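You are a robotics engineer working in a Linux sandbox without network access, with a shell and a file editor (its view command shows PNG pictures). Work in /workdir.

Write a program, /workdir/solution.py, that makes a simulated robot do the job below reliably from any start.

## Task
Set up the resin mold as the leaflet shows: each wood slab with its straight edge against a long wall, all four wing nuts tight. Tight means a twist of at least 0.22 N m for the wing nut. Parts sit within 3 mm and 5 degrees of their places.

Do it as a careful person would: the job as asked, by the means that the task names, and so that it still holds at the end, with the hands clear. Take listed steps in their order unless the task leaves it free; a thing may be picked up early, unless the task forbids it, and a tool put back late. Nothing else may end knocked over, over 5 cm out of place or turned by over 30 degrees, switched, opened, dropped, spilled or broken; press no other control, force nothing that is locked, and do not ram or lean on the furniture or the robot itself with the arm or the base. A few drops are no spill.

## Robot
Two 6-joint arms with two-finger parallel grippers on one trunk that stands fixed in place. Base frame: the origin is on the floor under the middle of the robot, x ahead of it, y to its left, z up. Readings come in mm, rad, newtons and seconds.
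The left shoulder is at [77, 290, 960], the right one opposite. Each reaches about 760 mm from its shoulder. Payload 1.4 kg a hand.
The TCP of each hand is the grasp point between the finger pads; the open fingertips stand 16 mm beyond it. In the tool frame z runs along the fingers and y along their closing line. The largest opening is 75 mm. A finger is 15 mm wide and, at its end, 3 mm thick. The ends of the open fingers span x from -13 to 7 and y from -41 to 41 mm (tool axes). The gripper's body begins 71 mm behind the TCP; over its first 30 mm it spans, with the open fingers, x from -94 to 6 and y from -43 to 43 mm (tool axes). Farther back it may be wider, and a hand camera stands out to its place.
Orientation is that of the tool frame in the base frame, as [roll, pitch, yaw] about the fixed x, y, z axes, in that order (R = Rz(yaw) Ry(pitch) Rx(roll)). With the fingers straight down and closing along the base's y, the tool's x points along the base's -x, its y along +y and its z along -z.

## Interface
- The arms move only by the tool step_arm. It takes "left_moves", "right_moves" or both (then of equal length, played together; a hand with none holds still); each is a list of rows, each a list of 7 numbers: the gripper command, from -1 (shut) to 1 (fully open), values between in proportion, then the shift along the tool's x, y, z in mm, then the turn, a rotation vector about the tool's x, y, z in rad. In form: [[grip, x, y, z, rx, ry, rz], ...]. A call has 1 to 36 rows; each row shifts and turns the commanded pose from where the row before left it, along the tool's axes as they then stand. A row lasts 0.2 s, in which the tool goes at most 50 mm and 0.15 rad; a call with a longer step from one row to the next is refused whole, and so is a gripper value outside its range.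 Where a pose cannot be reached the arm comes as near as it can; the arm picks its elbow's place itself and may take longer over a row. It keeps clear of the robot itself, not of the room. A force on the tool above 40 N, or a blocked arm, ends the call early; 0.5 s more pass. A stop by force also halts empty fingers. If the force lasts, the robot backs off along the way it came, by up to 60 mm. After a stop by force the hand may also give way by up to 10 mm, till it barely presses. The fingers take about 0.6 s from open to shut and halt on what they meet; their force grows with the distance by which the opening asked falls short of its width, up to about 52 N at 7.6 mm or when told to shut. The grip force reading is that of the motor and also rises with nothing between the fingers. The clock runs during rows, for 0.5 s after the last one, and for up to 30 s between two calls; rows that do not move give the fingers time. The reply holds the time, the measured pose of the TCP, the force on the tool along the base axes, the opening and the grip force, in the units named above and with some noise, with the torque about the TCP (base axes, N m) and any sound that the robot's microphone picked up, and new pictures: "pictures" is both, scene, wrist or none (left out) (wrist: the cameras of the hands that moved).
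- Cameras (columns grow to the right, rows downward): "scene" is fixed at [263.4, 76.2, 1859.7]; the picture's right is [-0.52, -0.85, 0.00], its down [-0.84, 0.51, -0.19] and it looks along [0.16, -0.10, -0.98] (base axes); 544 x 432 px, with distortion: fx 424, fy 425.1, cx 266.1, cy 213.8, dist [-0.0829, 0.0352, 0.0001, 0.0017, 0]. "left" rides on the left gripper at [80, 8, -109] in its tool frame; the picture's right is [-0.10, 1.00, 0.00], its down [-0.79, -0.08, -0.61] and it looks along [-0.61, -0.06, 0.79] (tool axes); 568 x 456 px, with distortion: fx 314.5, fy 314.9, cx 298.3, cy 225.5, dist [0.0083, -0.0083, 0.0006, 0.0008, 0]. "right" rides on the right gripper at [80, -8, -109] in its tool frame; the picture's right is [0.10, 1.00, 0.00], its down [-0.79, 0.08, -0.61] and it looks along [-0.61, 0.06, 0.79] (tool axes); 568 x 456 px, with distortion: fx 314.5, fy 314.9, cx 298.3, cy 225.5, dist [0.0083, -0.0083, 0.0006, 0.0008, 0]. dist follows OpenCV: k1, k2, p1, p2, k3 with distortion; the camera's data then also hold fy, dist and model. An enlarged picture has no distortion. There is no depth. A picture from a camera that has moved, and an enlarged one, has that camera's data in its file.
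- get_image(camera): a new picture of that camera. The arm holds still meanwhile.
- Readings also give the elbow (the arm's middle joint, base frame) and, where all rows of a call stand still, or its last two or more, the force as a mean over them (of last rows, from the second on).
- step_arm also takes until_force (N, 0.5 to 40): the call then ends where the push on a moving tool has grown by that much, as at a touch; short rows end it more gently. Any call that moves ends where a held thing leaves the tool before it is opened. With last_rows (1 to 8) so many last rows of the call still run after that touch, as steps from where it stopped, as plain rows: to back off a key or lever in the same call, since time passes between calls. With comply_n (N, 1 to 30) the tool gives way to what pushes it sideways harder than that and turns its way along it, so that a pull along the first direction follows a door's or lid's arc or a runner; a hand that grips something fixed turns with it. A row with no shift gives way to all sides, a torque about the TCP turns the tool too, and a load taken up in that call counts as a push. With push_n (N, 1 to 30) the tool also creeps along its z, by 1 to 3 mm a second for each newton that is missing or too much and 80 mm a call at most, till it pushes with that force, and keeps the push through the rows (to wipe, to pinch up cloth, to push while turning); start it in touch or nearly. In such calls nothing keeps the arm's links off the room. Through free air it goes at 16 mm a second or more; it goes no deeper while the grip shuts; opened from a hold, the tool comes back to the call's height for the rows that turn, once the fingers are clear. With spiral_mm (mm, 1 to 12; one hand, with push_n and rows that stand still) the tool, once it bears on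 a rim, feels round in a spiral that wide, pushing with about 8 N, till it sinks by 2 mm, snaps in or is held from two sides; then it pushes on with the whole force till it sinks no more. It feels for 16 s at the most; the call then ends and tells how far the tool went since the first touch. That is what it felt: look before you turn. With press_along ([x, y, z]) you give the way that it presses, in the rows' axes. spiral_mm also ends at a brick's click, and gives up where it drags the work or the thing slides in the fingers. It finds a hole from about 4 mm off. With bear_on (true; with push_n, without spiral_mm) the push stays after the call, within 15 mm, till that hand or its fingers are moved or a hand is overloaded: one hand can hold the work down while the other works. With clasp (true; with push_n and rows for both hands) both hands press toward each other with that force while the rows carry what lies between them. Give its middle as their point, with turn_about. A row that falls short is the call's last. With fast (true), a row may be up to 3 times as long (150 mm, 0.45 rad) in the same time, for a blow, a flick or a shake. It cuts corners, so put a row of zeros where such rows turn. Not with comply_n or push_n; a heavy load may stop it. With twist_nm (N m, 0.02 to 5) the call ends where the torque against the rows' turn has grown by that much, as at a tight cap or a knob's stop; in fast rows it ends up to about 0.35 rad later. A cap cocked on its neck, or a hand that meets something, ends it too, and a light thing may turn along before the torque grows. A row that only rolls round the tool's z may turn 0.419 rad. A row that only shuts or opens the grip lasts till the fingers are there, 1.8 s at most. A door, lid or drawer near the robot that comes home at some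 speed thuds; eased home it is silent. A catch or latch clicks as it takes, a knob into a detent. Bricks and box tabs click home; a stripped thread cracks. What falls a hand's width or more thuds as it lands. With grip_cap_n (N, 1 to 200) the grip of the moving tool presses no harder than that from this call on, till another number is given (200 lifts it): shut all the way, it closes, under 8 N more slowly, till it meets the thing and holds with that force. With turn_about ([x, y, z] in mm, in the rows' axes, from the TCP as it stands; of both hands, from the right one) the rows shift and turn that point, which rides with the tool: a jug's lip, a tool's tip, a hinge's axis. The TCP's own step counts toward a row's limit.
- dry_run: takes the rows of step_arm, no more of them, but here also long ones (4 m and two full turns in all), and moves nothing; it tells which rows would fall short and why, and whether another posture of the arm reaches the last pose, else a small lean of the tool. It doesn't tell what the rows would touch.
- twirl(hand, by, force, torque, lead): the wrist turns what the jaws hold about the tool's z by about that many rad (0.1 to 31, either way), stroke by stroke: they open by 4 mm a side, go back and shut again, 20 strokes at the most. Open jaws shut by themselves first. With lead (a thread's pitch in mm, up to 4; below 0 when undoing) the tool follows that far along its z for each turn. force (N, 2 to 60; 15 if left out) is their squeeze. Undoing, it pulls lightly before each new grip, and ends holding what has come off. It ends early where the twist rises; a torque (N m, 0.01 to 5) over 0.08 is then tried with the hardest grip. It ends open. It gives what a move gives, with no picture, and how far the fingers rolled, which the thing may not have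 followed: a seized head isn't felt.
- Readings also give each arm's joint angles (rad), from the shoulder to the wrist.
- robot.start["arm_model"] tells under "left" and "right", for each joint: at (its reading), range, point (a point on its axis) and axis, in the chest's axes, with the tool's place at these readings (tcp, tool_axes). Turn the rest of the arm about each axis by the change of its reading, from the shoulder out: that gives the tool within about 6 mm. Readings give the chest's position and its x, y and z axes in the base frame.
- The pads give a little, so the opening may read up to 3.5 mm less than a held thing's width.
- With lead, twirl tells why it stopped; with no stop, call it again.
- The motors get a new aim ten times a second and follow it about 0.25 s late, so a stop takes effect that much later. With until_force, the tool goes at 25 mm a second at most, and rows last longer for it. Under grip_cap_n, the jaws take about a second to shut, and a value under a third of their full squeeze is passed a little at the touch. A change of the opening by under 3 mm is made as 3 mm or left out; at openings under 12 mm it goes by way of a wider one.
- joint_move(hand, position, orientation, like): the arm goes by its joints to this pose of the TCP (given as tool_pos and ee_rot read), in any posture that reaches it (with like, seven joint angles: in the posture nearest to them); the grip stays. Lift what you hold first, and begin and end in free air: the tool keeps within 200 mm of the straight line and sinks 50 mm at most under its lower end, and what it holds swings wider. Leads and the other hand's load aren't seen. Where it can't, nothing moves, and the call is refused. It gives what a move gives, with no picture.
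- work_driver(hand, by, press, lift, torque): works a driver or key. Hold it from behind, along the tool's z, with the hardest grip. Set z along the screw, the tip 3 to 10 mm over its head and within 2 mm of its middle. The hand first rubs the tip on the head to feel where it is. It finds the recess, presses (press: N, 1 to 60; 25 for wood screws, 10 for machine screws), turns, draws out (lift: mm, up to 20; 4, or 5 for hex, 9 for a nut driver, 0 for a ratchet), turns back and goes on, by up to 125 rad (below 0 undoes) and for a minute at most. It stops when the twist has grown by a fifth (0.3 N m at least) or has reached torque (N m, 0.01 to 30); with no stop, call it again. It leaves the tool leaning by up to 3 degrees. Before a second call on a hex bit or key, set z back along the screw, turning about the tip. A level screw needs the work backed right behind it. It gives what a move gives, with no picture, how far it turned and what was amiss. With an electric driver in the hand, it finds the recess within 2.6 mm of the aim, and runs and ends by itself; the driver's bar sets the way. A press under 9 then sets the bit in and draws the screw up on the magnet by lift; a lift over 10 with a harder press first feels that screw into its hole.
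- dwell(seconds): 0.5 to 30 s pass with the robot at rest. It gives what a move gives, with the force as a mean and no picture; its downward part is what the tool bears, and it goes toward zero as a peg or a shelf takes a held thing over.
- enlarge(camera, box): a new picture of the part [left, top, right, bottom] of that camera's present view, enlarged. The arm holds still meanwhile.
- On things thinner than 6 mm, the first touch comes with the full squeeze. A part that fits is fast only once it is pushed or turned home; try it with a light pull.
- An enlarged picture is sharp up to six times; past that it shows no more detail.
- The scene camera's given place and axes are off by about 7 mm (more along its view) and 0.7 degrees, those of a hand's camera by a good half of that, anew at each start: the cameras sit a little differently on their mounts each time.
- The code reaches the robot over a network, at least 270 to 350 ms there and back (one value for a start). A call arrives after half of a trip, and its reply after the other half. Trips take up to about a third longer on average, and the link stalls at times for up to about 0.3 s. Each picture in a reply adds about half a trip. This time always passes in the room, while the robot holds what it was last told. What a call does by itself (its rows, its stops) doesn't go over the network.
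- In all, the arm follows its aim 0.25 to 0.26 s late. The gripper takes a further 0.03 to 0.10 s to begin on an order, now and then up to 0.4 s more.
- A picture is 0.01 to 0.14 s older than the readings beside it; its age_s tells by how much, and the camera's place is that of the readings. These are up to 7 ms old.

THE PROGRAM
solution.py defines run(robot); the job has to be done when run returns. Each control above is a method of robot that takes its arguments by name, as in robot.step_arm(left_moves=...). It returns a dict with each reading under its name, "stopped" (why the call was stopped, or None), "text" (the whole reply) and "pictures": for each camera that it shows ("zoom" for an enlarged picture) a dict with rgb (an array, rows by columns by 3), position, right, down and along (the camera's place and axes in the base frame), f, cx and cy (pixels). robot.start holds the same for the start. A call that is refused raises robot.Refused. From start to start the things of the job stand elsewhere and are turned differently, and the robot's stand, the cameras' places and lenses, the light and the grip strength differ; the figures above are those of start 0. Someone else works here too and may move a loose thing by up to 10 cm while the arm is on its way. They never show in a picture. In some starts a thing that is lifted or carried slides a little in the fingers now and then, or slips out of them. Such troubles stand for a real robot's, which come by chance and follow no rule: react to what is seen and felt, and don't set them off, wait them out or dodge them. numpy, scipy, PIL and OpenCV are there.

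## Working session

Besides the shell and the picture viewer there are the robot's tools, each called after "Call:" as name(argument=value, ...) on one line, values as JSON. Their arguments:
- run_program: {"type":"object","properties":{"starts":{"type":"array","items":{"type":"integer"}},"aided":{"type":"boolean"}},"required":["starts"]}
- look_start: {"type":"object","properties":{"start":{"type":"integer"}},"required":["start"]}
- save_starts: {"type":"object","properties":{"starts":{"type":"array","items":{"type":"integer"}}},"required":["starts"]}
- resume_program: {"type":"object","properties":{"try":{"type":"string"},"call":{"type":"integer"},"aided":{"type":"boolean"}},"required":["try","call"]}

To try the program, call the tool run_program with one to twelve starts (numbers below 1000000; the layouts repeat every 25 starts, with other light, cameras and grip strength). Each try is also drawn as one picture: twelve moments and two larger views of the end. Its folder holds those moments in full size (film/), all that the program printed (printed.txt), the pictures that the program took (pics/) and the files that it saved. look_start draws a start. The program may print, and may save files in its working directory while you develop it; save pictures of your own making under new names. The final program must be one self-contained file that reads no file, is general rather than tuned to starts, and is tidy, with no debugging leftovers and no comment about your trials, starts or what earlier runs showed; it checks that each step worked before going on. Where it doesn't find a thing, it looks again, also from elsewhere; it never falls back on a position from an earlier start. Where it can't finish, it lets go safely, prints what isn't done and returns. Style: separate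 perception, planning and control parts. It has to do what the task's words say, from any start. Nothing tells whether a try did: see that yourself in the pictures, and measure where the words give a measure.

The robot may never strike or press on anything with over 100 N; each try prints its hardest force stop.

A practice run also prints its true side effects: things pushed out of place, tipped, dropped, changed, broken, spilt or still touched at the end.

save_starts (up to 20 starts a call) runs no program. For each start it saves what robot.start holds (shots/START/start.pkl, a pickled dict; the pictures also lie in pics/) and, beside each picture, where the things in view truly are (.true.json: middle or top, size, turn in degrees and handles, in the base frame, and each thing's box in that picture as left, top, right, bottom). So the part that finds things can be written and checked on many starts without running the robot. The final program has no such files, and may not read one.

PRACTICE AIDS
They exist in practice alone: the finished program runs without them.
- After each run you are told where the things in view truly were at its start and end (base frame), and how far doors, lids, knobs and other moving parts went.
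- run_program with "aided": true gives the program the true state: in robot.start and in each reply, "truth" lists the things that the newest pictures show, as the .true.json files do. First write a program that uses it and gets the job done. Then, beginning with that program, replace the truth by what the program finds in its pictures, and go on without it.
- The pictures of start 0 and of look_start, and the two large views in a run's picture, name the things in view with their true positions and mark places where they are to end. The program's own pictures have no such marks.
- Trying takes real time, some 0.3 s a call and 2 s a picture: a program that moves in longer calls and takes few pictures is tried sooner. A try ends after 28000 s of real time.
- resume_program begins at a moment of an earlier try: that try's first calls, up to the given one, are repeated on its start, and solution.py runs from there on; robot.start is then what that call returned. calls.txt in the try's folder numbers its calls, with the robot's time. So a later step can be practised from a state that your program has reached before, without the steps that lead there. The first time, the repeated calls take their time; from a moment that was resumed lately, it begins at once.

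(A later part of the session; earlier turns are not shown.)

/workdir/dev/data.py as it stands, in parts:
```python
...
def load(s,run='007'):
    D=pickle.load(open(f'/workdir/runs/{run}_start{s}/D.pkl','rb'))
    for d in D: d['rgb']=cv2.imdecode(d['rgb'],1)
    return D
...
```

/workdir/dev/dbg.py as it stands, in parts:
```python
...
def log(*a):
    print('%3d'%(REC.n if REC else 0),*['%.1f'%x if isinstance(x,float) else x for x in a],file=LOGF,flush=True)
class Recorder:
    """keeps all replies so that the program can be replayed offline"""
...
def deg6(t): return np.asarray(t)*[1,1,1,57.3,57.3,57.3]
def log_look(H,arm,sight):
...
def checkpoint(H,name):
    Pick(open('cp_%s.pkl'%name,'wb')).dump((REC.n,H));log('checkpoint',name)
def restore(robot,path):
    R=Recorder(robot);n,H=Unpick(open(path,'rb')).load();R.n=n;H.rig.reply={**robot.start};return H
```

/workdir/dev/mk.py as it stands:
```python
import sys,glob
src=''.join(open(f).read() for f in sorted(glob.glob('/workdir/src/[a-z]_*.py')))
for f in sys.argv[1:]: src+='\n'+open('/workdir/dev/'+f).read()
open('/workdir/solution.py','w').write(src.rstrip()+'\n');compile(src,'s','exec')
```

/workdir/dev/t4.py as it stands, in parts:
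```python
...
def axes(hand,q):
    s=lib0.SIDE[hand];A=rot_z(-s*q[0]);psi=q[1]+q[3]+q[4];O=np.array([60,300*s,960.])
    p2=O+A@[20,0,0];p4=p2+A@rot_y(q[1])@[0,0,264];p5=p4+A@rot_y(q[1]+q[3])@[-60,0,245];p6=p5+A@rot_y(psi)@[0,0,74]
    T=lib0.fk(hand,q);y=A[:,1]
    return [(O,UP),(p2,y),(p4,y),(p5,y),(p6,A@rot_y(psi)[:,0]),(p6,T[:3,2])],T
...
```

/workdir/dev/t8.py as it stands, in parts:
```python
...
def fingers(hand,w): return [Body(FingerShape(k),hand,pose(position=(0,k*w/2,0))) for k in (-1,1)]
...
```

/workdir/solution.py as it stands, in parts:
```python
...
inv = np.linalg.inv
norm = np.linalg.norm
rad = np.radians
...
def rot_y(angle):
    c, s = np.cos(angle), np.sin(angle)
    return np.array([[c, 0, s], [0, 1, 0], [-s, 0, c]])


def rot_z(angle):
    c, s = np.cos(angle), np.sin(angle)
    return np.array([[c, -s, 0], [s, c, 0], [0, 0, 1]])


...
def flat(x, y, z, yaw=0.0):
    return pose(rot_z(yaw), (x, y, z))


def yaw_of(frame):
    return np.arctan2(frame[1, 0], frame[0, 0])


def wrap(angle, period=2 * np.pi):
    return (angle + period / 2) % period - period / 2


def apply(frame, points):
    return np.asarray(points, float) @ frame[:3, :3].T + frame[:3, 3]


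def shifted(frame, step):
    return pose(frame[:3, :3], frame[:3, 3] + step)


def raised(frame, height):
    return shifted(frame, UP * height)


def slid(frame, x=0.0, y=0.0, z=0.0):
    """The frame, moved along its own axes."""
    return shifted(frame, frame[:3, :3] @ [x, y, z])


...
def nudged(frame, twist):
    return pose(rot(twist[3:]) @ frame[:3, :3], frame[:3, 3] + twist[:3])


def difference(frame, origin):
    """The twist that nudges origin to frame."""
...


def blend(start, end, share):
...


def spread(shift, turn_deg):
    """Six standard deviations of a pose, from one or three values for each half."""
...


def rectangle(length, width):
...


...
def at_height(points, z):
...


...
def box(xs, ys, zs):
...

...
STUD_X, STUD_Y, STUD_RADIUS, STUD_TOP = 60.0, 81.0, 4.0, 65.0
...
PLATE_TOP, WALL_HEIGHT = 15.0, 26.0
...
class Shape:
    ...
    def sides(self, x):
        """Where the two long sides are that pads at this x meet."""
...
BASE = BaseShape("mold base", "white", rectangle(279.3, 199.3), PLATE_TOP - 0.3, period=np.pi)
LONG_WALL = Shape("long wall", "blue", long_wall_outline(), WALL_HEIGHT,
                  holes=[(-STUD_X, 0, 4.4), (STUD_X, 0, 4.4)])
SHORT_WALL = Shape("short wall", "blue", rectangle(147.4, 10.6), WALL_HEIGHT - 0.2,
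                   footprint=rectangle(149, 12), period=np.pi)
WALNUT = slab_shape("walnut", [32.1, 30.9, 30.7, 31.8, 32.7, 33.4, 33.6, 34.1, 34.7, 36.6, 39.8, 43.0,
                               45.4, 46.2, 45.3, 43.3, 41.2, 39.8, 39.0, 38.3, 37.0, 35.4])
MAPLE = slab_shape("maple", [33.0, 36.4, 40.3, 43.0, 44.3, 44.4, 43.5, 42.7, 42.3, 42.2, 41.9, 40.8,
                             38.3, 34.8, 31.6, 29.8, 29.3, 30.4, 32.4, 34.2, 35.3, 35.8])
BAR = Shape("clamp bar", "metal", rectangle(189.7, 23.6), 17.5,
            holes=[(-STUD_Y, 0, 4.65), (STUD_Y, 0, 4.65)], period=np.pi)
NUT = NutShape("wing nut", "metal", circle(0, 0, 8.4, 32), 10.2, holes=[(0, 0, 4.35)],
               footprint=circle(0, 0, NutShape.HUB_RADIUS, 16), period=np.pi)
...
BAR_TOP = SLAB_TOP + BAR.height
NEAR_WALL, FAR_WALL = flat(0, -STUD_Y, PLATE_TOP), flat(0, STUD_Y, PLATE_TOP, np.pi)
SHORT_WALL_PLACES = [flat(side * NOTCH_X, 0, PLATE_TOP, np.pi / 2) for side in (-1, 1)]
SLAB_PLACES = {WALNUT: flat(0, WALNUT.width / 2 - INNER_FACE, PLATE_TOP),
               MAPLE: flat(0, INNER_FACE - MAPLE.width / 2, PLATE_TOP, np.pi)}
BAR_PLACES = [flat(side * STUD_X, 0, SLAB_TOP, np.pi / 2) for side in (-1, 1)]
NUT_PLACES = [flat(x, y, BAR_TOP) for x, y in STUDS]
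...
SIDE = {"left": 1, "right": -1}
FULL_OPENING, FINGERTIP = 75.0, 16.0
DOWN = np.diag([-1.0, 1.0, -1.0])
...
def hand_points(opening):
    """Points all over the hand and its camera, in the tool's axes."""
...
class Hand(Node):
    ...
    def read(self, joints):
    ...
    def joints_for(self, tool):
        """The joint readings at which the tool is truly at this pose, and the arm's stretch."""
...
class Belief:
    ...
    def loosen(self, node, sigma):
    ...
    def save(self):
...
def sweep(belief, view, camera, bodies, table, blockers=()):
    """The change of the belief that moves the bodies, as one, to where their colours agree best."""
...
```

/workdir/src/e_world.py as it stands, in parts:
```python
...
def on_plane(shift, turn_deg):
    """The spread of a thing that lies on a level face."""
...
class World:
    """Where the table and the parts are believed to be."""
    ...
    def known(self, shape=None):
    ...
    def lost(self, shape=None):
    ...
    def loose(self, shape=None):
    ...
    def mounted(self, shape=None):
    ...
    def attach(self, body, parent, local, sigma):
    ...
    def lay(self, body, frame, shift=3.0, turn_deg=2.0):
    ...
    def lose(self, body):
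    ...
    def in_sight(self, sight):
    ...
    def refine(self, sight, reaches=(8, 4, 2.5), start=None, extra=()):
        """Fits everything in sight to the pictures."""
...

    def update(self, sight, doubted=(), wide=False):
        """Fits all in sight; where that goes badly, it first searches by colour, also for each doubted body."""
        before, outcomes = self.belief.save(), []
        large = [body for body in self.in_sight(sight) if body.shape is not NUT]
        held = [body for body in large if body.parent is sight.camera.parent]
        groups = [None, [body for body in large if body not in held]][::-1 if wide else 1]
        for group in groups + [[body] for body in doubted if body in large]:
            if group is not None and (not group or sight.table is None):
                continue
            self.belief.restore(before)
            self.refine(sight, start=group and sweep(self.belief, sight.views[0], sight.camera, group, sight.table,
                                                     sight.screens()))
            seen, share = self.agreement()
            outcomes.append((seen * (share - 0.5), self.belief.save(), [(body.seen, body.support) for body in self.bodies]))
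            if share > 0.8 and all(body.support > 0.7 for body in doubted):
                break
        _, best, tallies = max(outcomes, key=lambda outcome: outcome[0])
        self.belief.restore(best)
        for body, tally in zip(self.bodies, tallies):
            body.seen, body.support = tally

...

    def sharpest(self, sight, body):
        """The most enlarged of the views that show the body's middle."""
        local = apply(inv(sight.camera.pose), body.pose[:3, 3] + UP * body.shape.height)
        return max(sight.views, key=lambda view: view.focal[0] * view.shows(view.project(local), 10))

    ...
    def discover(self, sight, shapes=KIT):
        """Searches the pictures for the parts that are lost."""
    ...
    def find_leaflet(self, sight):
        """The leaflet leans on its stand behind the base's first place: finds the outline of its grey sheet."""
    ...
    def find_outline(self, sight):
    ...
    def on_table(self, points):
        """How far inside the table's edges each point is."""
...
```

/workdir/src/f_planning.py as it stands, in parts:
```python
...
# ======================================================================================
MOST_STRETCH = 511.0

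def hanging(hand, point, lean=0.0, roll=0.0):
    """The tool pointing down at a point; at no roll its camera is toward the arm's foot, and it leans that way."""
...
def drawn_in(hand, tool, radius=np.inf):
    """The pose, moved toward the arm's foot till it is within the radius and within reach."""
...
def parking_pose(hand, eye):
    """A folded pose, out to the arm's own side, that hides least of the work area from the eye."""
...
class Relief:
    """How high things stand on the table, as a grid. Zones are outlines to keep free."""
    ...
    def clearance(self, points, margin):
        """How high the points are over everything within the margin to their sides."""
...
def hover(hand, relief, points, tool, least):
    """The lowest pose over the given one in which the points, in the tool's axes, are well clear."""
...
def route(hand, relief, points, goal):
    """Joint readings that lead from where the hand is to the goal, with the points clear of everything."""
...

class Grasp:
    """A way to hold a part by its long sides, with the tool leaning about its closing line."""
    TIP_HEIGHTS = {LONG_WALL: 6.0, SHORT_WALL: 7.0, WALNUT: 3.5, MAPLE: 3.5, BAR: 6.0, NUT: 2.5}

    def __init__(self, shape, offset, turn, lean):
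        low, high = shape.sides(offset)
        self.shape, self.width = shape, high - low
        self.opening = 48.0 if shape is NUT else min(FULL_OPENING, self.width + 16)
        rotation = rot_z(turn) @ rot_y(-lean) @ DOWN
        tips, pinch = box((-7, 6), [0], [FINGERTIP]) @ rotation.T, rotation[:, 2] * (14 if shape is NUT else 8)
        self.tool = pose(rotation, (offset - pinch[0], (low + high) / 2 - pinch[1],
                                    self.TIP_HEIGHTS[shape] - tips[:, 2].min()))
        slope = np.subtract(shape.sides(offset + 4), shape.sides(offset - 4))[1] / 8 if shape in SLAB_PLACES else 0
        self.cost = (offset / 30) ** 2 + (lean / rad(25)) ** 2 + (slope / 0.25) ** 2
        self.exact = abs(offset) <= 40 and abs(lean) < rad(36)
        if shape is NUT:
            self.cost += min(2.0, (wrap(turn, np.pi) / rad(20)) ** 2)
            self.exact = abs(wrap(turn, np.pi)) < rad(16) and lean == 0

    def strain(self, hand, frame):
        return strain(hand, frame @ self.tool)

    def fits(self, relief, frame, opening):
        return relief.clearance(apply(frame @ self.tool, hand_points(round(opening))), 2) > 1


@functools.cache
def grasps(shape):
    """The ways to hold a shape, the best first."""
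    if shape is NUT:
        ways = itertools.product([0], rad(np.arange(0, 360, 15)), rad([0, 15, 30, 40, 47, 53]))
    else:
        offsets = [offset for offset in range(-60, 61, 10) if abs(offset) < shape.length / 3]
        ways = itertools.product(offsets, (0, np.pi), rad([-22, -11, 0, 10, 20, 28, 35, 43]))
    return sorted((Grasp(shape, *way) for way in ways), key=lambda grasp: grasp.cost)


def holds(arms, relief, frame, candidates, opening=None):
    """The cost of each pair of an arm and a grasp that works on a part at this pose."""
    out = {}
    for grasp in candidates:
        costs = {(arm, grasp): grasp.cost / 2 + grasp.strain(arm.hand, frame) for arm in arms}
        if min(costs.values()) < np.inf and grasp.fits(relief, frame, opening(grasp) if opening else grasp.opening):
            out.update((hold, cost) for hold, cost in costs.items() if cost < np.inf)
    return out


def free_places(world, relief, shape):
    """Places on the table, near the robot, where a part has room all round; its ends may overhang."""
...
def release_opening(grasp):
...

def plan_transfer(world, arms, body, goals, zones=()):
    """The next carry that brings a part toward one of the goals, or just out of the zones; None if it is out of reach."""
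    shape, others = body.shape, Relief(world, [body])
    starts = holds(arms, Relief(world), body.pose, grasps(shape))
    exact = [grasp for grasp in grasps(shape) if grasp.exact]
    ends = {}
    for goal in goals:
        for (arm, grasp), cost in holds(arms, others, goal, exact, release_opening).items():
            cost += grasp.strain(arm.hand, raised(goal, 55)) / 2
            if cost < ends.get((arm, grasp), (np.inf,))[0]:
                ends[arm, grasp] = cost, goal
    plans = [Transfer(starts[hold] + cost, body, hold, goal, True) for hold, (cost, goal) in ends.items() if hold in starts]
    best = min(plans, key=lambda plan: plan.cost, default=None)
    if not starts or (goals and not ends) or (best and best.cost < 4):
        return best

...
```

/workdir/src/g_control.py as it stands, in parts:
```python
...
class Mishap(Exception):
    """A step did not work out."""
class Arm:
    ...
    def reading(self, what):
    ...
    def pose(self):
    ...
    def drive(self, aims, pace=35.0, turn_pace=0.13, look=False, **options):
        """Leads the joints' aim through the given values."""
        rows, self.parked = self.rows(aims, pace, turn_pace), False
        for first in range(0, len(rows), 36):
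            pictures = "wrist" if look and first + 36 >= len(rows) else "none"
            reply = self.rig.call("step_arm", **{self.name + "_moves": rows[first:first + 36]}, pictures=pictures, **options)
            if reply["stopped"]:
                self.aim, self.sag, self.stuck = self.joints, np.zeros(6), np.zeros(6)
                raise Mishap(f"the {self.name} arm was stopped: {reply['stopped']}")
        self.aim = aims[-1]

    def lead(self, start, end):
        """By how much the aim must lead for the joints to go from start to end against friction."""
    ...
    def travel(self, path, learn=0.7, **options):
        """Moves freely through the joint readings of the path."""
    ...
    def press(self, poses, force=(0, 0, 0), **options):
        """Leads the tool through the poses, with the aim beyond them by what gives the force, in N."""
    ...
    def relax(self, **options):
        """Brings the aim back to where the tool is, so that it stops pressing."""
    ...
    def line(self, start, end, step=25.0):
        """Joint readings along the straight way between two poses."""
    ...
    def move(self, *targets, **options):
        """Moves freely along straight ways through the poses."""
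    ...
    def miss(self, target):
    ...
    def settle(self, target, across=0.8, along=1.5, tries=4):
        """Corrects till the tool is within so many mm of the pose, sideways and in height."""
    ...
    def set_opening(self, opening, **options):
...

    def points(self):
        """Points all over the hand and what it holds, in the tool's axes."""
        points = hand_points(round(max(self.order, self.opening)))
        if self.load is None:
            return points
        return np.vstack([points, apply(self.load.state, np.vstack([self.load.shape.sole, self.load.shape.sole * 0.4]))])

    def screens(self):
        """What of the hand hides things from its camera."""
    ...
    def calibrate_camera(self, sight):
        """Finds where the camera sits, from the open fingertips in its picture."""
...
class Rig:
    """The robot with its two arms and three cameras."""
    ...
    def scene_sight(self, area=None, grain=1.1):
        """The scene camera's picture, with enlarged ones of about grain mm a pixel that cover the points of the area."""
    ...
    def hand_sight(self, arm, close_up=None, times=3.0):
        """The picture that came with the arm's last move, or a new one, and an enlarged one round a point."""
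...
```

```bash
cd /workdir; python - <<'E'
s=open('src/e_world.py').read()
a=s.index('    def update(self');b=s.index('    def sharpest(self')
s=s[:a]+'''    def group(self, body):
        """The body and what is mounted on it."""
        return [body] + [other for other in self.known() if other.parent is body]

    def agreement(self, bodies=None):
        """How much edge of the bodies the last fit saw, and the share of it that agreed."""
        bodies = bodies or self.bodies
        seen = sum(body.seen for body in bodies)
        return seen, sum(body.seen * body.support for body in bodies) / max(seen, 1)

    def confirms(self, body, least=0.6):
        return self.agreement(self.group(body))[1] > least

    def update(self, sight, doubts=None, wide=False):
        """Fits all in sight. Where that goes badly it searches by colour: first for a shift of the
        whole view, then for each doubted body within its spread."""
        before, outcomes, doubts = self.belief.save(), [], doubts or {}
        large = [body for body in self.in_sight(sight) if body.shape is not NUT]
        still = [body for body in large if body.parent is not sight.camera.parent]
        searches = [(None, []), (None, still)][::-1 if wide else 1]
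        searches += [(body, [other for other in self.group(body) if other in large]) for body in doubts]
        for doubted, group in searches:
            if outcomes and (not group or sight.table is None):
                continue
            self.belief.restore(before)
            if doubted is not None:
                self.belief.loosen(doubted, doubts[doubted])
            start = None
            if group and sight.table is not None:
                start = sweep(self.belief, sight.views[0], sight.camera, group, sight.table, sight.screens())
            self.refine(sight, start=start)
            seen, share = self.agreement()
            tallies = [(body.seen, body.support) for body in self.bodies]
            outcomes.append((seen * (share - 0.5) - 5 * len(outcomes), self.belief.save(), tallies))
            if share > 0.75 and all(self.confirms(body, 0.7) for body in doubts):
                break
        _, best, tallies = max(outcomes, key=lambda outcome: outcome[0])
        self.belief.restore(best)
        for body, tally in zip(self.bodies, tallies):
            body.seen, body.support = tally

    def drop_missing(self):
        """Gives up the loose parts that should have shown well in the last fit, and did not."""
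        missing = [body for body in self.loose() if body.seen > 0.12 * len(body.shape.rim) + 25 and body.support < 0.3]
        for body in missing:
            self.lose(body)
        return missing

'''+s[b:]
open('src/e_world.py','w').write(s)

s=open('src/f_planning.py').read()
s=s.replace('MOST_STRETCH = 511.0','MOST_STRETCH = 513.0')
a=s.index('class Grasp:');b=s.index('def holds(')
s=s[:a]+'''class Grasp:
    """A way to hold a part by its long sides, with the tool leaning about its closing line.

    Only an exact grasp will do for mounting. Short is by how much the fingertips stop before a nut's middle.
    """
    TIP_HEIGHTS = {LONG_WALL: 6.0, SHORT_WALL: 7.0, WALNUT: 3.5, MAPLE: 3.5, BAR: 6.0, NUT: 2.5}

    def __init__(self, shape, offset, turn, lean, short=0.0):
        low, high = shape.sides(offset)
        self.shape, self.width = shape, high - low
        self.opening = 52.0 if shape is NUT else min(FULL_OPENING, self.width + 16)
        rotation = rot_z(turn) @ rot_y(-lean) @ DOWN
        tips = box((-7, 6), [0], [FINGERTIP]) @ rotation.T
        pinch = rotation[:, 2] * (14 if shape is NUT else 8) + rot_z(turn)[:, 0] * short
        self.tool = pose(rotation, (offset - pinch[0], (low + high) / 2 - pinch[1],
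                                    self.TIP_HEIGHTS[shape] + short / 2 - tips[:, 2].min()))
        slope = np.subtract(shape.sides(offset + 4), shape.sides(offset - 4))[1] / 8 if shape in SLAB_PLACES else 0
        self.cost = (offset / 30) ** 2 + (lean / rad(25)) ** 2 + (slope / 0.25) ** 2 + short
        self.exact = abs(offset) <= 40 and abs(lean) < rad(36)
        if shape is NUT:
            self.cost += min(2.0, (wrap(turn, np.pi) / rad(20)) ** 2)
            self.exact = abs(wrap(turn, np.pi)) < rad(16) and lean == 0

    def strain(self, hand, frame):
        return strain(hand, frame @ self.tool)

    def fits(self, relief, frame, opening):
        return relief.clearance(apply(frame @ self.tool, hand_points(round(opening))), 2) > 1


@functools.cache
def grasps(shape):
    """The ways to hold a shape, the best first."""
    if shape is NUT:
        ways = [(0, turn, rad(lean), short) for turn in rad(np.arange(0, 360, 15))
                for lean, short in ((0, 0), (15, 0), (30, 0), (40, 0), (47, 0), (53, 0), (55, 4), (56, 8), (57, 12), (58, 16))]
    else:
        offsets = [offset for offset in range(-60, 61, 10) if abs(offset) < shape.length / 3]
        ways = itertools.product(offsets, (0, np.pi), rad([-22, -11, 0, 10, 20, 28, 35, 43]))
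    return sorted((Grasp(shape, *way) for way in ways), key=lambda grasp: grasp.cost)


'''+s[b:]
s+='''

def plan_rake(world, arms, body):
    """For a long part out of reach: an arm, and the poses between which its open fingers pull the part nearer."""
    relief, others, options = Relief(world), Relief(world, [body]), []
    for arm, side, offset, lean in itertools.product(arms, (-1, 1), np.linspace(-0.4, 0.4, 9), rad([15, 25, 35, 42, 48])):
        rotation = rot_z(side * np.pi / 2) @ rot_y(-lean) @ DOWN
        tip = (offset * body.shape.length, side * (body.shape.width / 2 + 7 + body.shape.height * np.tan(lean)), 4)
        start = body.pose @ pose(rotation, tip - rotation @ [6, 0, FINGERTIP])
        way = -side * body.pose[:3, 1]
        outward = (start[:3, 3] - arm.hand.foot[:3, 3]) * [1, 1, 0]
        gain, cost = -way @ outward / norm(outward), strain(arm.hand, start) + 8 * offset ** 2 + lean
        if gain < 0.2 or cost == np.inf or relief.clearance(apply(start, hand_points(50)), 2) < 1:
            continue
        for length in (130, 100, 70, 45):
            end, frame = shifted(start, way * length), shifted(body.pose, way * (length - 25))
            if (strain(arm.hand, end) < np.inf and others.clearance(apply(end, hand_points(50)), 2) > 1
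                    and world.on_table([frame[:3, 3]])[0] > 50):
                crowded = others.clearance(apply(frame, body.shape.sole), 2) < -1
                options.append((cost - gain * length / 25 + 3 * crowded, arm, start, end))
    return min(options, key=lambda option: option[0])[1:] if options else None


def plan_nudge(world, arms, slab, x):
    """An arm, and the poses between which its shut fingers push a slab toward its wall at this x of the slab."""
    relief, options = Relief(world), []
    for arm, turn, lean, room in itertools.product(arms, (0, np.pi), rad([-22, -11, 0, 10, 20, 28, 35]), (12, 9)):
        rotation = rot_z(turn) @ rot_y(-lean) @ DOWN
        tips = box((-7, 6), [0], [FINGERTIP]) @ rotation.T
        edge = slab.shape.sides(x)[1]
        local = pose(rotation, (x - 10 * rotation[0, 2], edge + room, 4 - tips[:, 2].min()))
        start, end = slab.pose @ local, world.base.pose @ SLAB_PLACES[slab.shape] @ shifted(local, [0, 3 - room, 0])
        cost = strain(arm.hand, start) + strain(arm.hand, end) + (lean / rad(25)) ** 2 - room / 10 + 0.5 * arm.parked
        if cost < np.inf and relief.clearance(apply(start, hand_points(0)), 2) > 1:
            options.append((cost, arm, start, end))
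    return min(options, key=lambda option: option[0])[1:] if options else None


def plan_strokes(hand, stud):
    """The strain of half turns round a stud, and the tool's yaw against the stud's axes at their start."""
    def worst(yaw):
        return max(strain(hand, stud @ flat(0, 0, z, yaw - turn) @ pose(DOWN))
                   for z in (18, 42) for turn in np.linspace(0, np.pi, 5))

    ahead = yaw_of(inv(stud) @ hanging(hand, stud[:3, 3]) @ pose(DOWN))
    return min((worst(ahead + rad(roll)) + abs(roll - 90) / 200, ahead + rad(roll)) for roll in (80, 90, 100))


def swept_zone(start, goal):
    """The outline of the table that the base covers on its way."""
    corners = at_height(rectangle(BASE.length + 12, BASE.width + 12), 0)
    return cv2.convexHull(np.vstack([apply(start, corners), apply(goal, corners)])[:, :2].astype(np.float32))[:, 0]


def in_zone(world, zone):
    """The loose parts that reach into an outline."""
    return [body for body in world.loose()
            if any(cv2.pointPolygonTest(zone, (float(x), float(y)), False) > 0 for x, y, _ in apply(body.pose, body.shape.sole))]


def near_berth(world):
    """Where the base is within the arms' reach: as near as the table's edge allows."""
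    x, y = world.base.pose[:2, 3]
    near = next(x for x in np.arange(400, 700, 2.0) if world.on_table([(x - BASE.width / 2, y + dy) for dy in (-140, 140)]).min() > 3)
    return flat(min(x, near), y, world.level, -np.pi / 2)


def screwing_berth(world, arms):
    """The nearest place for the base, along the table's edge, at which an arm can turn round every stud."""
    near, options = near_berth(world), []
    for y in np.arange(-320, 321, 20):
        berth = flat(near[0, 3], y, world.level, -np.pi / 2)
        worst = max(min(plan_strokes(arm.hand, berth @ place)[0] for arm in arms) for place in NUT_PLACES)
        if worst < np.inf and world.on_table(apply(berth, at_height(BASE.outline, 0))).min() > 0:
            crowd = len(in_zone(world, swept_zone(world.base.pose, berth)))
            options.append((worst + abs(y - near[1, 3]) / 150 + 5 * crowd, berth))
    return min(options, key=lambda option: option[0])[1] if options else near


def plan_tow(world, arms, goal):
    """The arm, the mounted part and the grasp on it by which the base is best slid to the goal."""
    relief, options = Relief(world), []
    for handle in world.mounted(BAR) or world.mounted(LONG_WALL):
        for (arm, grasp), cost in holds(arms, relief, handle.pose, grasps(handle.shape)).items():
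            lever = abs((handle.state @ grasp.tool)[0, 3]) / 100
            options.append((cost + grasp.cost + grasp.strain(arm.hand, goal @ handle.state) + lever, arm, handle, grasp))
    best = min(options, key=lambda option: option[0], default=(np.inf,))
    return best[1:] if best[0] < np.inf else None
'''
open('src/f_planning.py','w').write(s)

s=open('src/g_control.py').read()
s=s.replace('''            if reply["stopped"]:
                self.aim, self.sag, self.stuck = self.joints, np.zeros(6), np.zeros(6)
                raise Mishap(f"the {self.name} arm was stopped: {reply['stopped']}")
''','''            if reply["stopped"]:
                self.aim, self.stuck = self.joints, np.zeros(6)
                if "twist_nm" in options and "torque" in reply["stopped"]:
                    return
                raise Mishap(f"the {self.name} arm was stopped: {reply['stopped']}")
''')
open('src/g_control.py','w').write(s)
E
cat > src/h_handling.py <<'E'

# ======================================================================================
# Control: looking, taking, carrying and fitting
# ======================================================================================
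IN_HAND = spread([1.5, 0.5, 1.5], [0.7, 2.0, 0.7])
CREEP = spread([0.8, 0.1, 0.8], [0.15, 1.0, 0.15])
SLIP = spread([7, 0.5, 5], [1, 8, 1])
PUSHED = on_plane(30, 8)
QUICK = dict(pace=48, turn_pace=0.148)
ROLLING = dict(fast=True, turn_pace=0.3)
THREAD_PITCH = 1.25


class Handler:
    """The skills that the job is made of."""

    def __init__(self, robot):
        self.world = World()
        self.rig = Rig(robot, self.world)
        self.arms, self.base = self.rig.arms, self.world.base

    # ---- looking ----
    def look(self, arm, doubts=None, wide=False, close_up=None):
        world, doubts = self.world, dict(doubts or {})
        sight = self.rig.hand_sight(arm, close_up)
        if not arm.fingers_seen and arm.load is None and arm.opening > 40:
            arm.calibrate_camera(sight)
        if arm.load is not None:
            world.belief.loosen(arm.load, CREEP)
            doubts[arm.load] = SLIP
        world.update(sight, doubts, wide)
        log_look(self, arm, sight)
        if world.agreement()[1] > 0.5:
            missing = world.drop_missing()
            if missing: log('  MISSING', [b.shape.name for b in missing])
            world.discover(sight, {body.shape for body in missing})
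        return sight

    def survey(self):
        """Parks the arms and searches the scene camera's pictures for what is lost."""
        world, rig = self.world, self.rig
        for arm in self.arms:
            self.park(arm)
        if world.outline is None:
            world.find_outline(rig.scene_sight())
        area = np.array([(x, y, world.level + 10) for x in range(230, 800, 20) for y in range(-560, 740, 20)])
        sight = rig.scene_sight(area[world.on_table(area) > 25])
        if world.known():
            world.update(sight, {self.base: PUSHED})
            world.drop_missing()
        world.discover(sight)
        world.refine(sight)
        log('survey', 'lost', [b.shape.name for b in world.lost()])
        return sight

    def calibrate(self):
        """Looks at the parts from several postures of each arm, which tells how its readings are off."""
        centre = self.base.pose[:3, 3]
        for arm in self.arms:
            for count, (back, aside, height, lean, roll) in enumerate(
                    [(170, 40, 220, 12, 0), (170, 270, 220, 10, 0), (130, 170, 140, 5, 75), (150, 120, 140, 5, -75),
                     (120, 20, 130, 22, 20)]):
                point = centre + [-back, SIDE[arm.name] * aside, height]
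                tool = drawn_in(arm.hand, hanging(arm.hand, point, rad(lean), rad(roll)))
                arm.travel([arm.hand.joints_for(tool)[0]], look=True, **QUICK)
                sight = self.look(arm, wide=count < 2)
                if count < 2:
                    self.world.discover(sight)
            self.park(arm)

    # ---- moving ----
    def park(self, arm):
        if not arm.parked:
            tool = parking_pose(arm.hand, self.rig.scene_camera.pose[:3, 3])
            arm.travel(route(arm.hand, Relief(self.world), arm.points(), tool), **QUICK)
            arm.parked = True

    def go_over(self, arm, tool, least):
        """Brings the hand, clear of everything, to at least so many mm over a pose."""
        for other in self.arms:
            if other is not arm:
                self.park(other)
        relief, points = Relief(self.world), arm.points()
        above = hover(arm.hand, relief, points, tool, least)
        if above is None:
            raise Mishap("there is no room over the place")
        arm.travel(route(arm.hand, relief, points, above), look=True, **({} if arm.load else QUICK))

    def rise(self, arm, least=30):
        """Lifts the hand till it is clear of everything."""
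        start = arm.pose
        above = hover(arm.hand, Relief(self.world), arm.points(), start, least)
        if above is None:
            above = drawn_in(arm.hand, raised(start, 90))
        arm.move(raised(start, 0.6 * (above - start)[2, 3]), above, pace=20, look=True)

    def lower(self, arm, tool, height):
        """Brings the fingertips down from so high over a pose, between things."""
        over = raised(tool, height)
        arm.move(over, pace=20)
        arm.settle(over, 1.5, 3.0, 2)
        arm.move(tool, pace=10, learn=0)
        if arm.miss(tool)[2] < -2.5:
            arm.move(raised(tool, max(-4, arm.miss(tool)[2] / 2)), pace=10, learn=0)
        log('  lower', deg6(arm.miss(tool)))
        if arm.miss(tool)[2] < -5:
            raise Mishap("the fingers did not get down")

    # ---- taking and letting go ----
    def sight_part(self, arm, body, tool, opening):
        """Looks at a part from over a pose of the tool, and returns that pose as the part is then seen."""
        world, expected, arm.order = self.world, body.pose, opening
        self.go_over(arm, tool, 40)
        watched = self.base if body.parent is self.base else body
        world.belief.loosen(watched, on_plane(2, 2))
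        sight = self.look(arm, {watched: PUSHED}, close_up=body.pose[:3, 3] if body.shape is NUT else None)
        if watched is body and body.parent is not None and not world.confirms(body, 0.5):
            world.lose(body)
            world.discover(sight, [body.shape])
        if body.parent is None or norm(body.pose[:3, 3] - expected[:3, 3]) > 15 or abs(
                wrap(yaw_of(body.pose) - yaw_of(expected))) > 0.3:
            raise Mishap(f"the {body.shape.name} is not where it was")
        return body.pose @ inv(expected) @ tool

    def take(self, arm, body, grasp):
        self.lower(arm, self.sight_part(arm, body, body.pose @ grasp.tool, grasp.opening), body.shape.top)
        arm.set_opening(0)
        log('  shut', arm.opening, grasp.width)
        rough = body.shape is NUT and not grasp.exact
        if arm.opening < 1.2 or (abs(arm.opening + 1 - grasp.width) > 5 and not rough):
            self.world.belief.loosen(body, on_plane(4, 10))
            raise Mishap(f"the fingers did not close on the {body.shape.name}")
        local, seen = inv(grasp.tool), inv(arm.pose) @ body.pose
        local = nudged(local, difference(seen, local) * [1, 0, 1, 0, 1, 0])
        self.world.attach(body, arm.hand, local, IN_HAND)
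        arm.load = body
        self.rise(arm)
        self.check_load(arm)
        log('  held', deg6(difference(body.state, local)))

    def check_load(self, arm, doubts=None):
        if arm.opening < 1.2:
            raise Mishap(f"the {arm.load.shape.name} slipped from the fingers")
        self.look(arm, doubts)

    def let_go(self, arm, opening):
        arm.relax()
        arm.set_opening(opening)
        arm.load = None

    def set_down(self, arm, place):
        body = arm.load
        self.go_over(arm, arm.carrying(place), 20)
        self.check_load(arm)
        arm.move(arm.carrying(raised(place, 5)), pace=15)
        for force in (2, 4):
            arm.press([arm.carrying(place)], (0, 0, -force), pace=4)
            if (body.pose - place)[2, 3] < 2.5:
                break
        log('  down', deg6(difference(body.pose, place)))
        frame = body.pose
        self.let_go(arm, 52 if body.shape is NUT else arm.opening + 16)
        self.world.lay(body, frame, 2, 1.5)
        self.rise(arm)
        sight = self.look(arm, {body: on_plane(6, 4)})
        if body.shape is NUT and body.parent is not None and not self.world.confirms(body, 0.75):
            self.world.lose(body)
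            self.world.discover(sight, [NUT])

    def rake(self, body):
        """Pulls a part that is out of reach nearer."""
        plan = plan_rake(self.world, self.arms, body)
        if plan is None:
            raise Mishap(f"the {body.shape.name} is out of reach")
        arm, start, end = plan
        way = (end - start)[:3, 3]
        start = self.sight_part(arm, body, start, 50)
        self.lower(arm, start, body.shape.top)
        arm.press([shifted(start, way * share) for share in np.linspace(0.1, 1, 10)], way / norm(way), pace=12)
        moved = (arm.pose - start)[:3, 3] * [1, 1, 0]
        arm.move(shifted(arm.pose, -way / norm(way) * (6 + body.shape.height)), pace=15, learn=0)
        self.world.lay(body, shifted(body.pose, moved * max(0, 1 - 10 / norm(moved))), 12, 10)
        self.rise(arm, 60)
        self.look(arm, {body: PUSHED})
        log('  raked', moved, body.support)

    def free_hands(self):
        """After a mishap: puts down what is still held, and lifts the hands clear."""
        for arm in self.arms:
            if arm.load is not None and arm.opening < 1.2:
                self.world.lose(arm.load)
                arm.load = None
            if arm.load is not None:
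                arm.relax()
                self.rise(arm, 15)
                relief = Relief(self.world)
                places = [place for place in free_places(self.world, relief, arm.load.shape)
                          if strain(arm.hand, arm.carrying(place)) < 1
                          and relief.clearance(apply(arm.carrying(place), hand_points(round(arm.opening + 16))), 4) > 1]
                self.set_down(arm, min(places, key=lambda place: norm(place - arm.load.pose)))
            elif not arm.parked:
                self.let_go(arm, min(FULL_OPENING, arm.opening + 8))
                self.rise(arm)

    # ---- fitting ----
    def offset(self, body, local):
        """How a part lies against a place on the base, in the place's axes."""
        return difference(inv(self.base.pose @ local) @ body.pose, np.eye(4))

    def line_up(self, arm, local, height):
        """Brings what the hand holds to just over a place on the base, by sight."""
        self.go_over(arm, arm.carrying(self.base.pose @ local), height + 12)
        self.world.belief.loosen(self.base, on_plane(1, 0.5))
        self.check_load(arm, {self.base: PUSHED})
        if not self.world.confirms(self.base, 0.5):
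            raise Mishap("the base is not where it was")
        for _ in range(4):
            arm.move(arm.carrying(self.base.pose @ raised(local, height)), pace=10, learn=0.5, look=True)
            self.check_load(arm)
            off = self.offset(arm.load, raised(local, height))
            log('  line', deg6(off))
            if norm(off[:2]) < 1.4 and abs(off[2]) < 3 and norm(off[3:]) < 0.012:
                break

    def work_in(self, arm, local, entry, radius=5.0, swing=rad(1.2), force=3.0):
        """Bears lightly on the rim and circles ever wider till the part sinks in."""
        place = self.base.pose @ local
        for first, last in ((0.0, 0.35), (0.35, 0.7), (0.7, 1.0), (1.0, 0.2)):
            poses = []
            for step, size in enumerate(np.linspace(first, last, 18)):
                angle = step * 2 * np.pi / 6
                twist = [size * radius * np.cos(angle), size * radius * np.sin(angle), entry - 3, 0, 0,
                         min(1, 0.3 + size) * swing * np.sin(angle * 2 / 3)]
                poses.append(arm.carrying(nudged(place, np.array(twist))))
            arm.press(poses, (0, 0, -force))
            off = self.offset(arm.load, raised(local, entry))
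            log('  work', deg6(off))
            if off[2] < -3.5:
                return True
        return False

    def push_home(self, arm, local):
        body, place = arm.load, self.base.pose @ local
        for force in (2, 5, 8):
            heights = [*np.arange(self.offset(body, local)[2] - 3, 0, -4), 0, 0, 0]
            arm.press([arm.carrying(place @ flat(0, 0, z, 0.006 * (-1) ** i)) for i, z in enumerate(heights)], (0, 0, -force))
            log('  home', deg6(self.offset(body, local)))
            if self.offset(body, local)[2] < 2.5:
                return True
        return False

    def insert(self, arm, local, entry):
        """Brings what the hand holds into its place, which it enters from so many mm above."""
        for _ in range(4):
            self.line_up(arm, local, entry + 4)
            if self.work_in(arm, local, entry) and (arm.load.shape is NUT or self.push_home(arm, local)):
                return
            arm.relax()
            self.rise(arm, 10)
        raise Mishap(f"the {arm.load.shape.name} did not go in")

    def leave_mounted(self, arm, local, opening):
        body = arm.load
        self.let_go(arm, opening)
        play = on_plane(2, 1) if body.shape in SLAB_PLACES else on_plane(0.5, 0.3)
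        self.world.attach(body, self.base, local, play)
        self.world.belief.loosen(self.base, on_plane(1.5, 0.5))
        self.rise(arm)
        self.look(arm, {self.base: on_plane(6, 3)})
        log('  mounted', body.shape.name, deg6(self.offset(body, local)), body.seen, body.support)

    def nudge(self, slab, x):
        """Pushes a slab against its wall with the shut fingers."""
        plan = plan_nudge(self.world, self.arms, slab, x)
        if plan is None:
            raise Mishap(f"there is no room beside the {slab.shape.name}")
        arm, start, end = plan
        way = (end - start)[:3, 3]
        start = self.sight_part(arm, slab, start, 0)
        self.lower(arm, start, WALL_HEIGHT)
        arm.press([shifted(start, way * share) for share in (0.2, 0.4, 0.6, 0.8, 0.9, 1, 1)], 2.5 * way / norm(way))
        log('  nudge', deg6(arm.miss(shifted(start, way))))
        arm.press([shifted(start, way - 9 * way / norm(way))], pace=8)
        self.world.attach(slab, self.base, slid(SLAB_PLACES[slab.shape], 0, 1, 0), on_plane(2.5, 1.2))
        self.world.belief.loosen(self.base, on_plane(1.5, 0.5))
        self.rise(arm, 50)
        self.look(arm, {slab: on_plane(6, 2)})
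        log('  nudged', deg6(self.offset(slab, SLAB_PLACES[slab.shape])), slab.seen, slab.support)

    def tow(self, goal):
        """Slides the base over the table to the goal, holding a part that is mounted on it."""
        world, base = self.world, self.base
        plan = plan_tow(world, self.arms, goal)
        if plan is None:
            raise Mishap("the base is out of reach")
        arm, handle, grasp = plan
        self.lower(arm, self.sight_part(arm, handle, handle.pose @ grasp.tool, grasp.opening), handle.shape.top)
        arm.set_opening(0)
        grip, effort = inv(base.pose) @ arm.pose, 3.0 + len(world.mounted()) / 2
        try:
            for _ in range(14):
                start, end = arm.pose, goal @ grip
                way = (end - start)[:3, 3] * [1, 1, 0]
                log('  tow', way[:2], effort, deg6(arm.miss(end))[2:])
                if norm(way) < 6:
                    break
                start, share = raised(start, (end - start)[2, 3]), min(1, 60 / norm(way))
                arm.press([blend(start, end, share * i / 8) for i in range(1, 9)], effort * way / norm(way), pace=15)
                lag = (blend(start, end, share) - arm.pose)[:3, 3] @ way / norm(way)
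                effort = np.clip(effort + 0.12 * lag, 2, 25)
        finally:
            world.lay(base, arm.pose @ inv(grip), 5, 2)
        self.let_go(arm, grasp.width + 10)
        self.rise(arm)
        self.look(arm, {base: PUSHED}, wide=True)
        log('  towed', deg6(difference(base.pose, goal)))

    # ---- screwing ----
    def half_turn(self, arm, nut, careful):
        """Turns a held nut half round, lets go and notes where it is; returns the angle that was left."""
        top, grip = nut.pose, inv(nut.state)
E
python - <<'E'
s=open('/workdir/src/h_handling.py').read()
s=s[:s.index('    # ---- screwing ----')]
s+='''    # ---- screwing ----
    def screw(self, arm, place, yaw):
        """Runs a nut down in half turns from the given yaw of the tool; the hand holds it on the stud's tip."""
        world, nut = self.world, arm.load
        wings = yaw_of(inv(self.base.pose @ place) @ nut.pose) - yaw
        grip = pose(DOWN, (0, 0, Grasp.TIP_HEIGHTS[NUT] + FINGERTIP))
        height, arm.load = self.offset(nut, place)[2], None
        world.attach(nut, self.base, place @ flat(0, 0, height, yaw + wings), spread([0.3, 0.3, 0.7], [1, 1, 3]))

        def tool(turn, z):
            return self.base.pose @ place @ flat(0, 0, z, yaw - turn) @ grip

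        for stroke in range(30):
            if height < 1.8:
                break
            arm.press([tool(turn, height) for turn in np.linspace(0, np.pi, 13)[1:]], (0, 0, -1.5), **ROLLING)
            turned_by = np.pi - wrap(yaw_of(arm.pose) - yaw_of(tool(np.pi, 0)))
            height -= THREAD_PITCH * turned_by / (2 * np.pi)
            log('  stroke', stroke, height, np.degrees(turned_by), arm.opening, deg6(arm.miss(tool(np.pi, height)))[:3], np.array(arm.reading('ft_torque')) * 100)
            arm.set_opening(54)
            look = stroke % 4 == 0
            arm.travel([arm.hand.joints_for(tool(turn, height))[0] for turn in np.linspace(np.pi, 0, 13)[1:]], look=look, **ROLLING)
            wings += np.pi - turned_by
            nut.state = place @ flat(0, 0, height, yaw + wings)
            if look:
                world.belief.loosen(nut, spread([0, 0, 0.5], [0, 0, 4]))
                world.belief.loosen(self.base, on_plane(0.5, 0.2))
                self.look(arm, close_up=nut.pose[:3, 3])
                off = self.offset(nut, place)
                log('  nut seen', off[:3], height, np.degrees(wings), np.degrees(wrap(yaw_of(inv(place) @ nut.state) - yaw)), nut.support)
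                height, wings = off[2], wrap(yaw_of(inv(place) @ nut.state) - yaw, np.pi)
            arm.settle(tool(0, height), 2.0, 1.5, 2)
            arm.set_opening(0)
        return tool, height
'''
open('/workdir/src/h_handling.py','w').write(s)
s=open('/workdir/src/g_control.py').read()
s=s.replace('''    def points(self):''','''    def carrying(self, frame):
        """The tool's pose that puts what it holds at the frame."""
        return frame @ inv(self.load.state)

    def points(self):''')
open('/workdir/src/g_control.py','w').write(s)
E
cat > src/i_job.py <<'E'

# ======================================================================================
# The job
# ======================================================================================
SLAB_GAP = 14.0  # room for a finger between a slab and its wall
ENTRY = {LONG_WALL: STUD_TOP - PLATE_TOP, SHORT_WALL: WALL_HEIGHT, WALNUT: WALL_HEIGHT, MAPLE: WALL_HEIGHT,
         BAR: STUD_TOP - PLATE_TOP - WALL_HEIGHT, NUT: STUD_TOP - BAR_TOP}
MOST_TRIES = 8


class Job(Handler):
    """The leaflet's steps in their order."""

    def __init__(self, robot):
        super().__init__(robot)
        self.home, self.done = None, 0

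    def steps(self):
        yield "finding the parts", self.explore
        yield "the near long wall", lambda: self.mount(LONG_WALL, NEAR_WALL)
        yield "bringing the base within reach", lambda: self.move_base(near_berth(self.world))
        yield "the far long wall", lambda: self.mount(LONG_WALL, FAR_WALL)
        for place in SHORT_WALL_PLACES:
            yield "a short wall", functools.partial(self.mount, SHORT_WALL, place)
        for shape, place in SLAB_PLACES.items():
            yield f"the {shape.name}", functools.partial(self.mount, shape, slid(place, 0, SLAB_GAP, 0))
            yield f"the {shape.name} against its wall", functools.partial(self.close_gap, shape)
        for place in BAR_PLACES:
            yield "a clamp bar", functools.partial(self.mount, BAR, place)
        yield "bringing the studs within reach", lambda: self.move_base(screwing_berth(self.world, self.arms))
        for place in NUT_PLACES:
            yield "a wing nut", functools.partial(self.fasten, place)
        yield "putting the mold back", lambda: self.move_base(self.home)

    def explore(self):
        sight = self.survey()
        if self.base.parent is None:
            raise Mishap("the base was not found")
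        self.calibrate()
        self.world.find_outline(sight)
        self.world.find_leaflet(sight)
        self.home = self.base.pose

    def keep_free(self):
        """The table that the base has yet to slide over."""
        return [swept_zone(self.base.pose, near_berth(self.world))]

    def candidates(self, shape):
        if not self.world.loose(shape):
            self.survey()
        if not self.world.loose(shape):
            raise Mishap(f"no loose {shape.name} was found")
        return self.world.loose(shape)

    def fetch(self, shape, places, arms=None):
        """Gets a part into a hand that can bring it to one of the places on the base; returns the plan and that place."""
        for _ in range(6):
            bodies, goals = self.candidates(shape), [self.base.pose @ place for place in places]
            plans = [plan_transfer(self.world, self.arms, body, goals, self.keep_free(), arms) for body in bodies]
            plan = min(filter(None, plans), key=lambda plan: plan.cost, default=None)
            if plan is None:
                self.rake(min(bodies, key=lambda body: body.pose[0, 3]))
                continue
            log('plan', shape.name, plan.arm.name, plan.final, plan.cost, plan.body.pose[:2, 3], plan.place[:2, 3])
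            self.take(plan.arm, plan.body, plan.grasp)
            if plan.final:
                return plan, next(place for place, goal in zip(places, goals) if goal is plan.place)
            self.set_down(plan.arm, plan.place)
        raise Mishap(f"no way was found to bring a {shape.name}")

    def mount(self, shape, place):
        plan, local = self.fetch(shape, [place @ flat(0, 0, 0, turn) for turn in np.arange(0, 6, shape.period)])
        self.insert(plan.arm, local, ENTRY[shape])
        self.leave_mounted(plan.arm, local, release_opening(plan.grasp))

    def close_gap(self, shape):
        slab, x = self.world.mounted(shape)[0], 0.0
        for _ in range(4):
            self.nudge(slab, x)
            off = self.offset(slab, SLAB_PLACES[shape])
            if off[1] + abs(off[5]) * shape.length / 2 < 1.6:
                return
            x = 40 * np.sign(off[5]) * (abs(off[5]) > 0.004)
        raise Mishap(f"the {shape.name} does not lie against its wall")

    def move_base(self, goal):
        if norm(goal[:2, 3] - self.base.pose[:2, 3]) < 10:
            return
        zones = [swept_zone(self.base.pose, goal)]
        for body in in_zone(self.world, zones[0]):
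            plan = plan_transfer(self.world, self.arms, body, [], zones)
            if plan is None:
                raise Mishap(f"there is no place for the {body.shape.name} out of the base's way")
            log('plan aside', body.shape.name, plan.arm.name, plan.cost, body.pose[:2, 3], plan.place[:2, 3])
            self.take(plan.arm, body, plan.grasp)
            self.set_down(plan.arm, plan.place)
        self.tow(goal)

    def fasten(self, place):
        arm = min(self.arms, key=lambda arm: plan_strokes(arm.hand, self.base.pose @ place)[0])
        yaw = plan_strokes(arm.hand, self.base.pose @ place)[1]
        plan, _ = self.fetch(NUT, [place @ flat(0, 0, 0, yaw + turn) for turn in (0, np.pi)], [arm])
        local = place @ flat(0, 0, 0, yaw + yaw_of(pose(DOWN) @ arm.load.state))
        self.insert(arm, local, ENTRY[NUT])
        tool, height = self.screw(arm, place, yaw)
        self.nut_state = arm, place, yaw, height
        checkpoint(self, 'seat')
        raise SystemExit

    def work(self):
        steps = list(self.steps())
        while self.done < len(steps):
            name, step = steps[self.done]
            checkpoint(self, '%02d' % self.done); log('STEP', self.done, name)
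            for attempt in range(MOST_TRIES):
                try:
                    if attempt:
                        self.free_hands()
                    step()
                    break
                except Mishap as mishap:
                    log('MISHAP', mishap)
            else:
                print("Not done:", ", ".join(name for name, _ in steps[self.done:]))
                return
            self.done += 1
        for arm in self.arms:
            self.park(arm)


def run(robot):
    Job(robot).work()
E
python - <<'E'
s=open('/workdir/src/f_planning.py').read()
s=s.replace("def plan_transfer(world, arms, body, goals, zones=()):","def plan_transfer(world, arms, body, goals, zones=(), last_arms=None):").replace("holds(arms, others, goal, exact, release_opening)","holds(last_arms or arms, others, goal, exact, release_opening)")
open('/workdir/src/f_planning.py','w').write(s)
E
cat > dev/full.py <<'E'
def run(robot):
    try: Job(Recorder(robot)).work()
    except SystemExit: pass
E
cat > dev/res.sh <<'E'
#!/bin/bash
# res.sh RUN CHECKPOINT: builds a solution that goes on from a checkpoint
cd /workdir; cat > dev/_res.py <<EOF
def run(robot):
    try: restore(robot,'/workdir/runs/$1/cp_$2.pkl').work()
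    except SystemExit: pass
EOF
python dev/mk.py dbg.py _res.py; grep "checkpoint $2" runs/$1/log.txt
E
chmod +x dev/res.sh; python dev/mk.py dbg.py full.py; python -m pyflakes solution.py 2>&1 | head
```

```text
python3.13: No module named pyflakes
```

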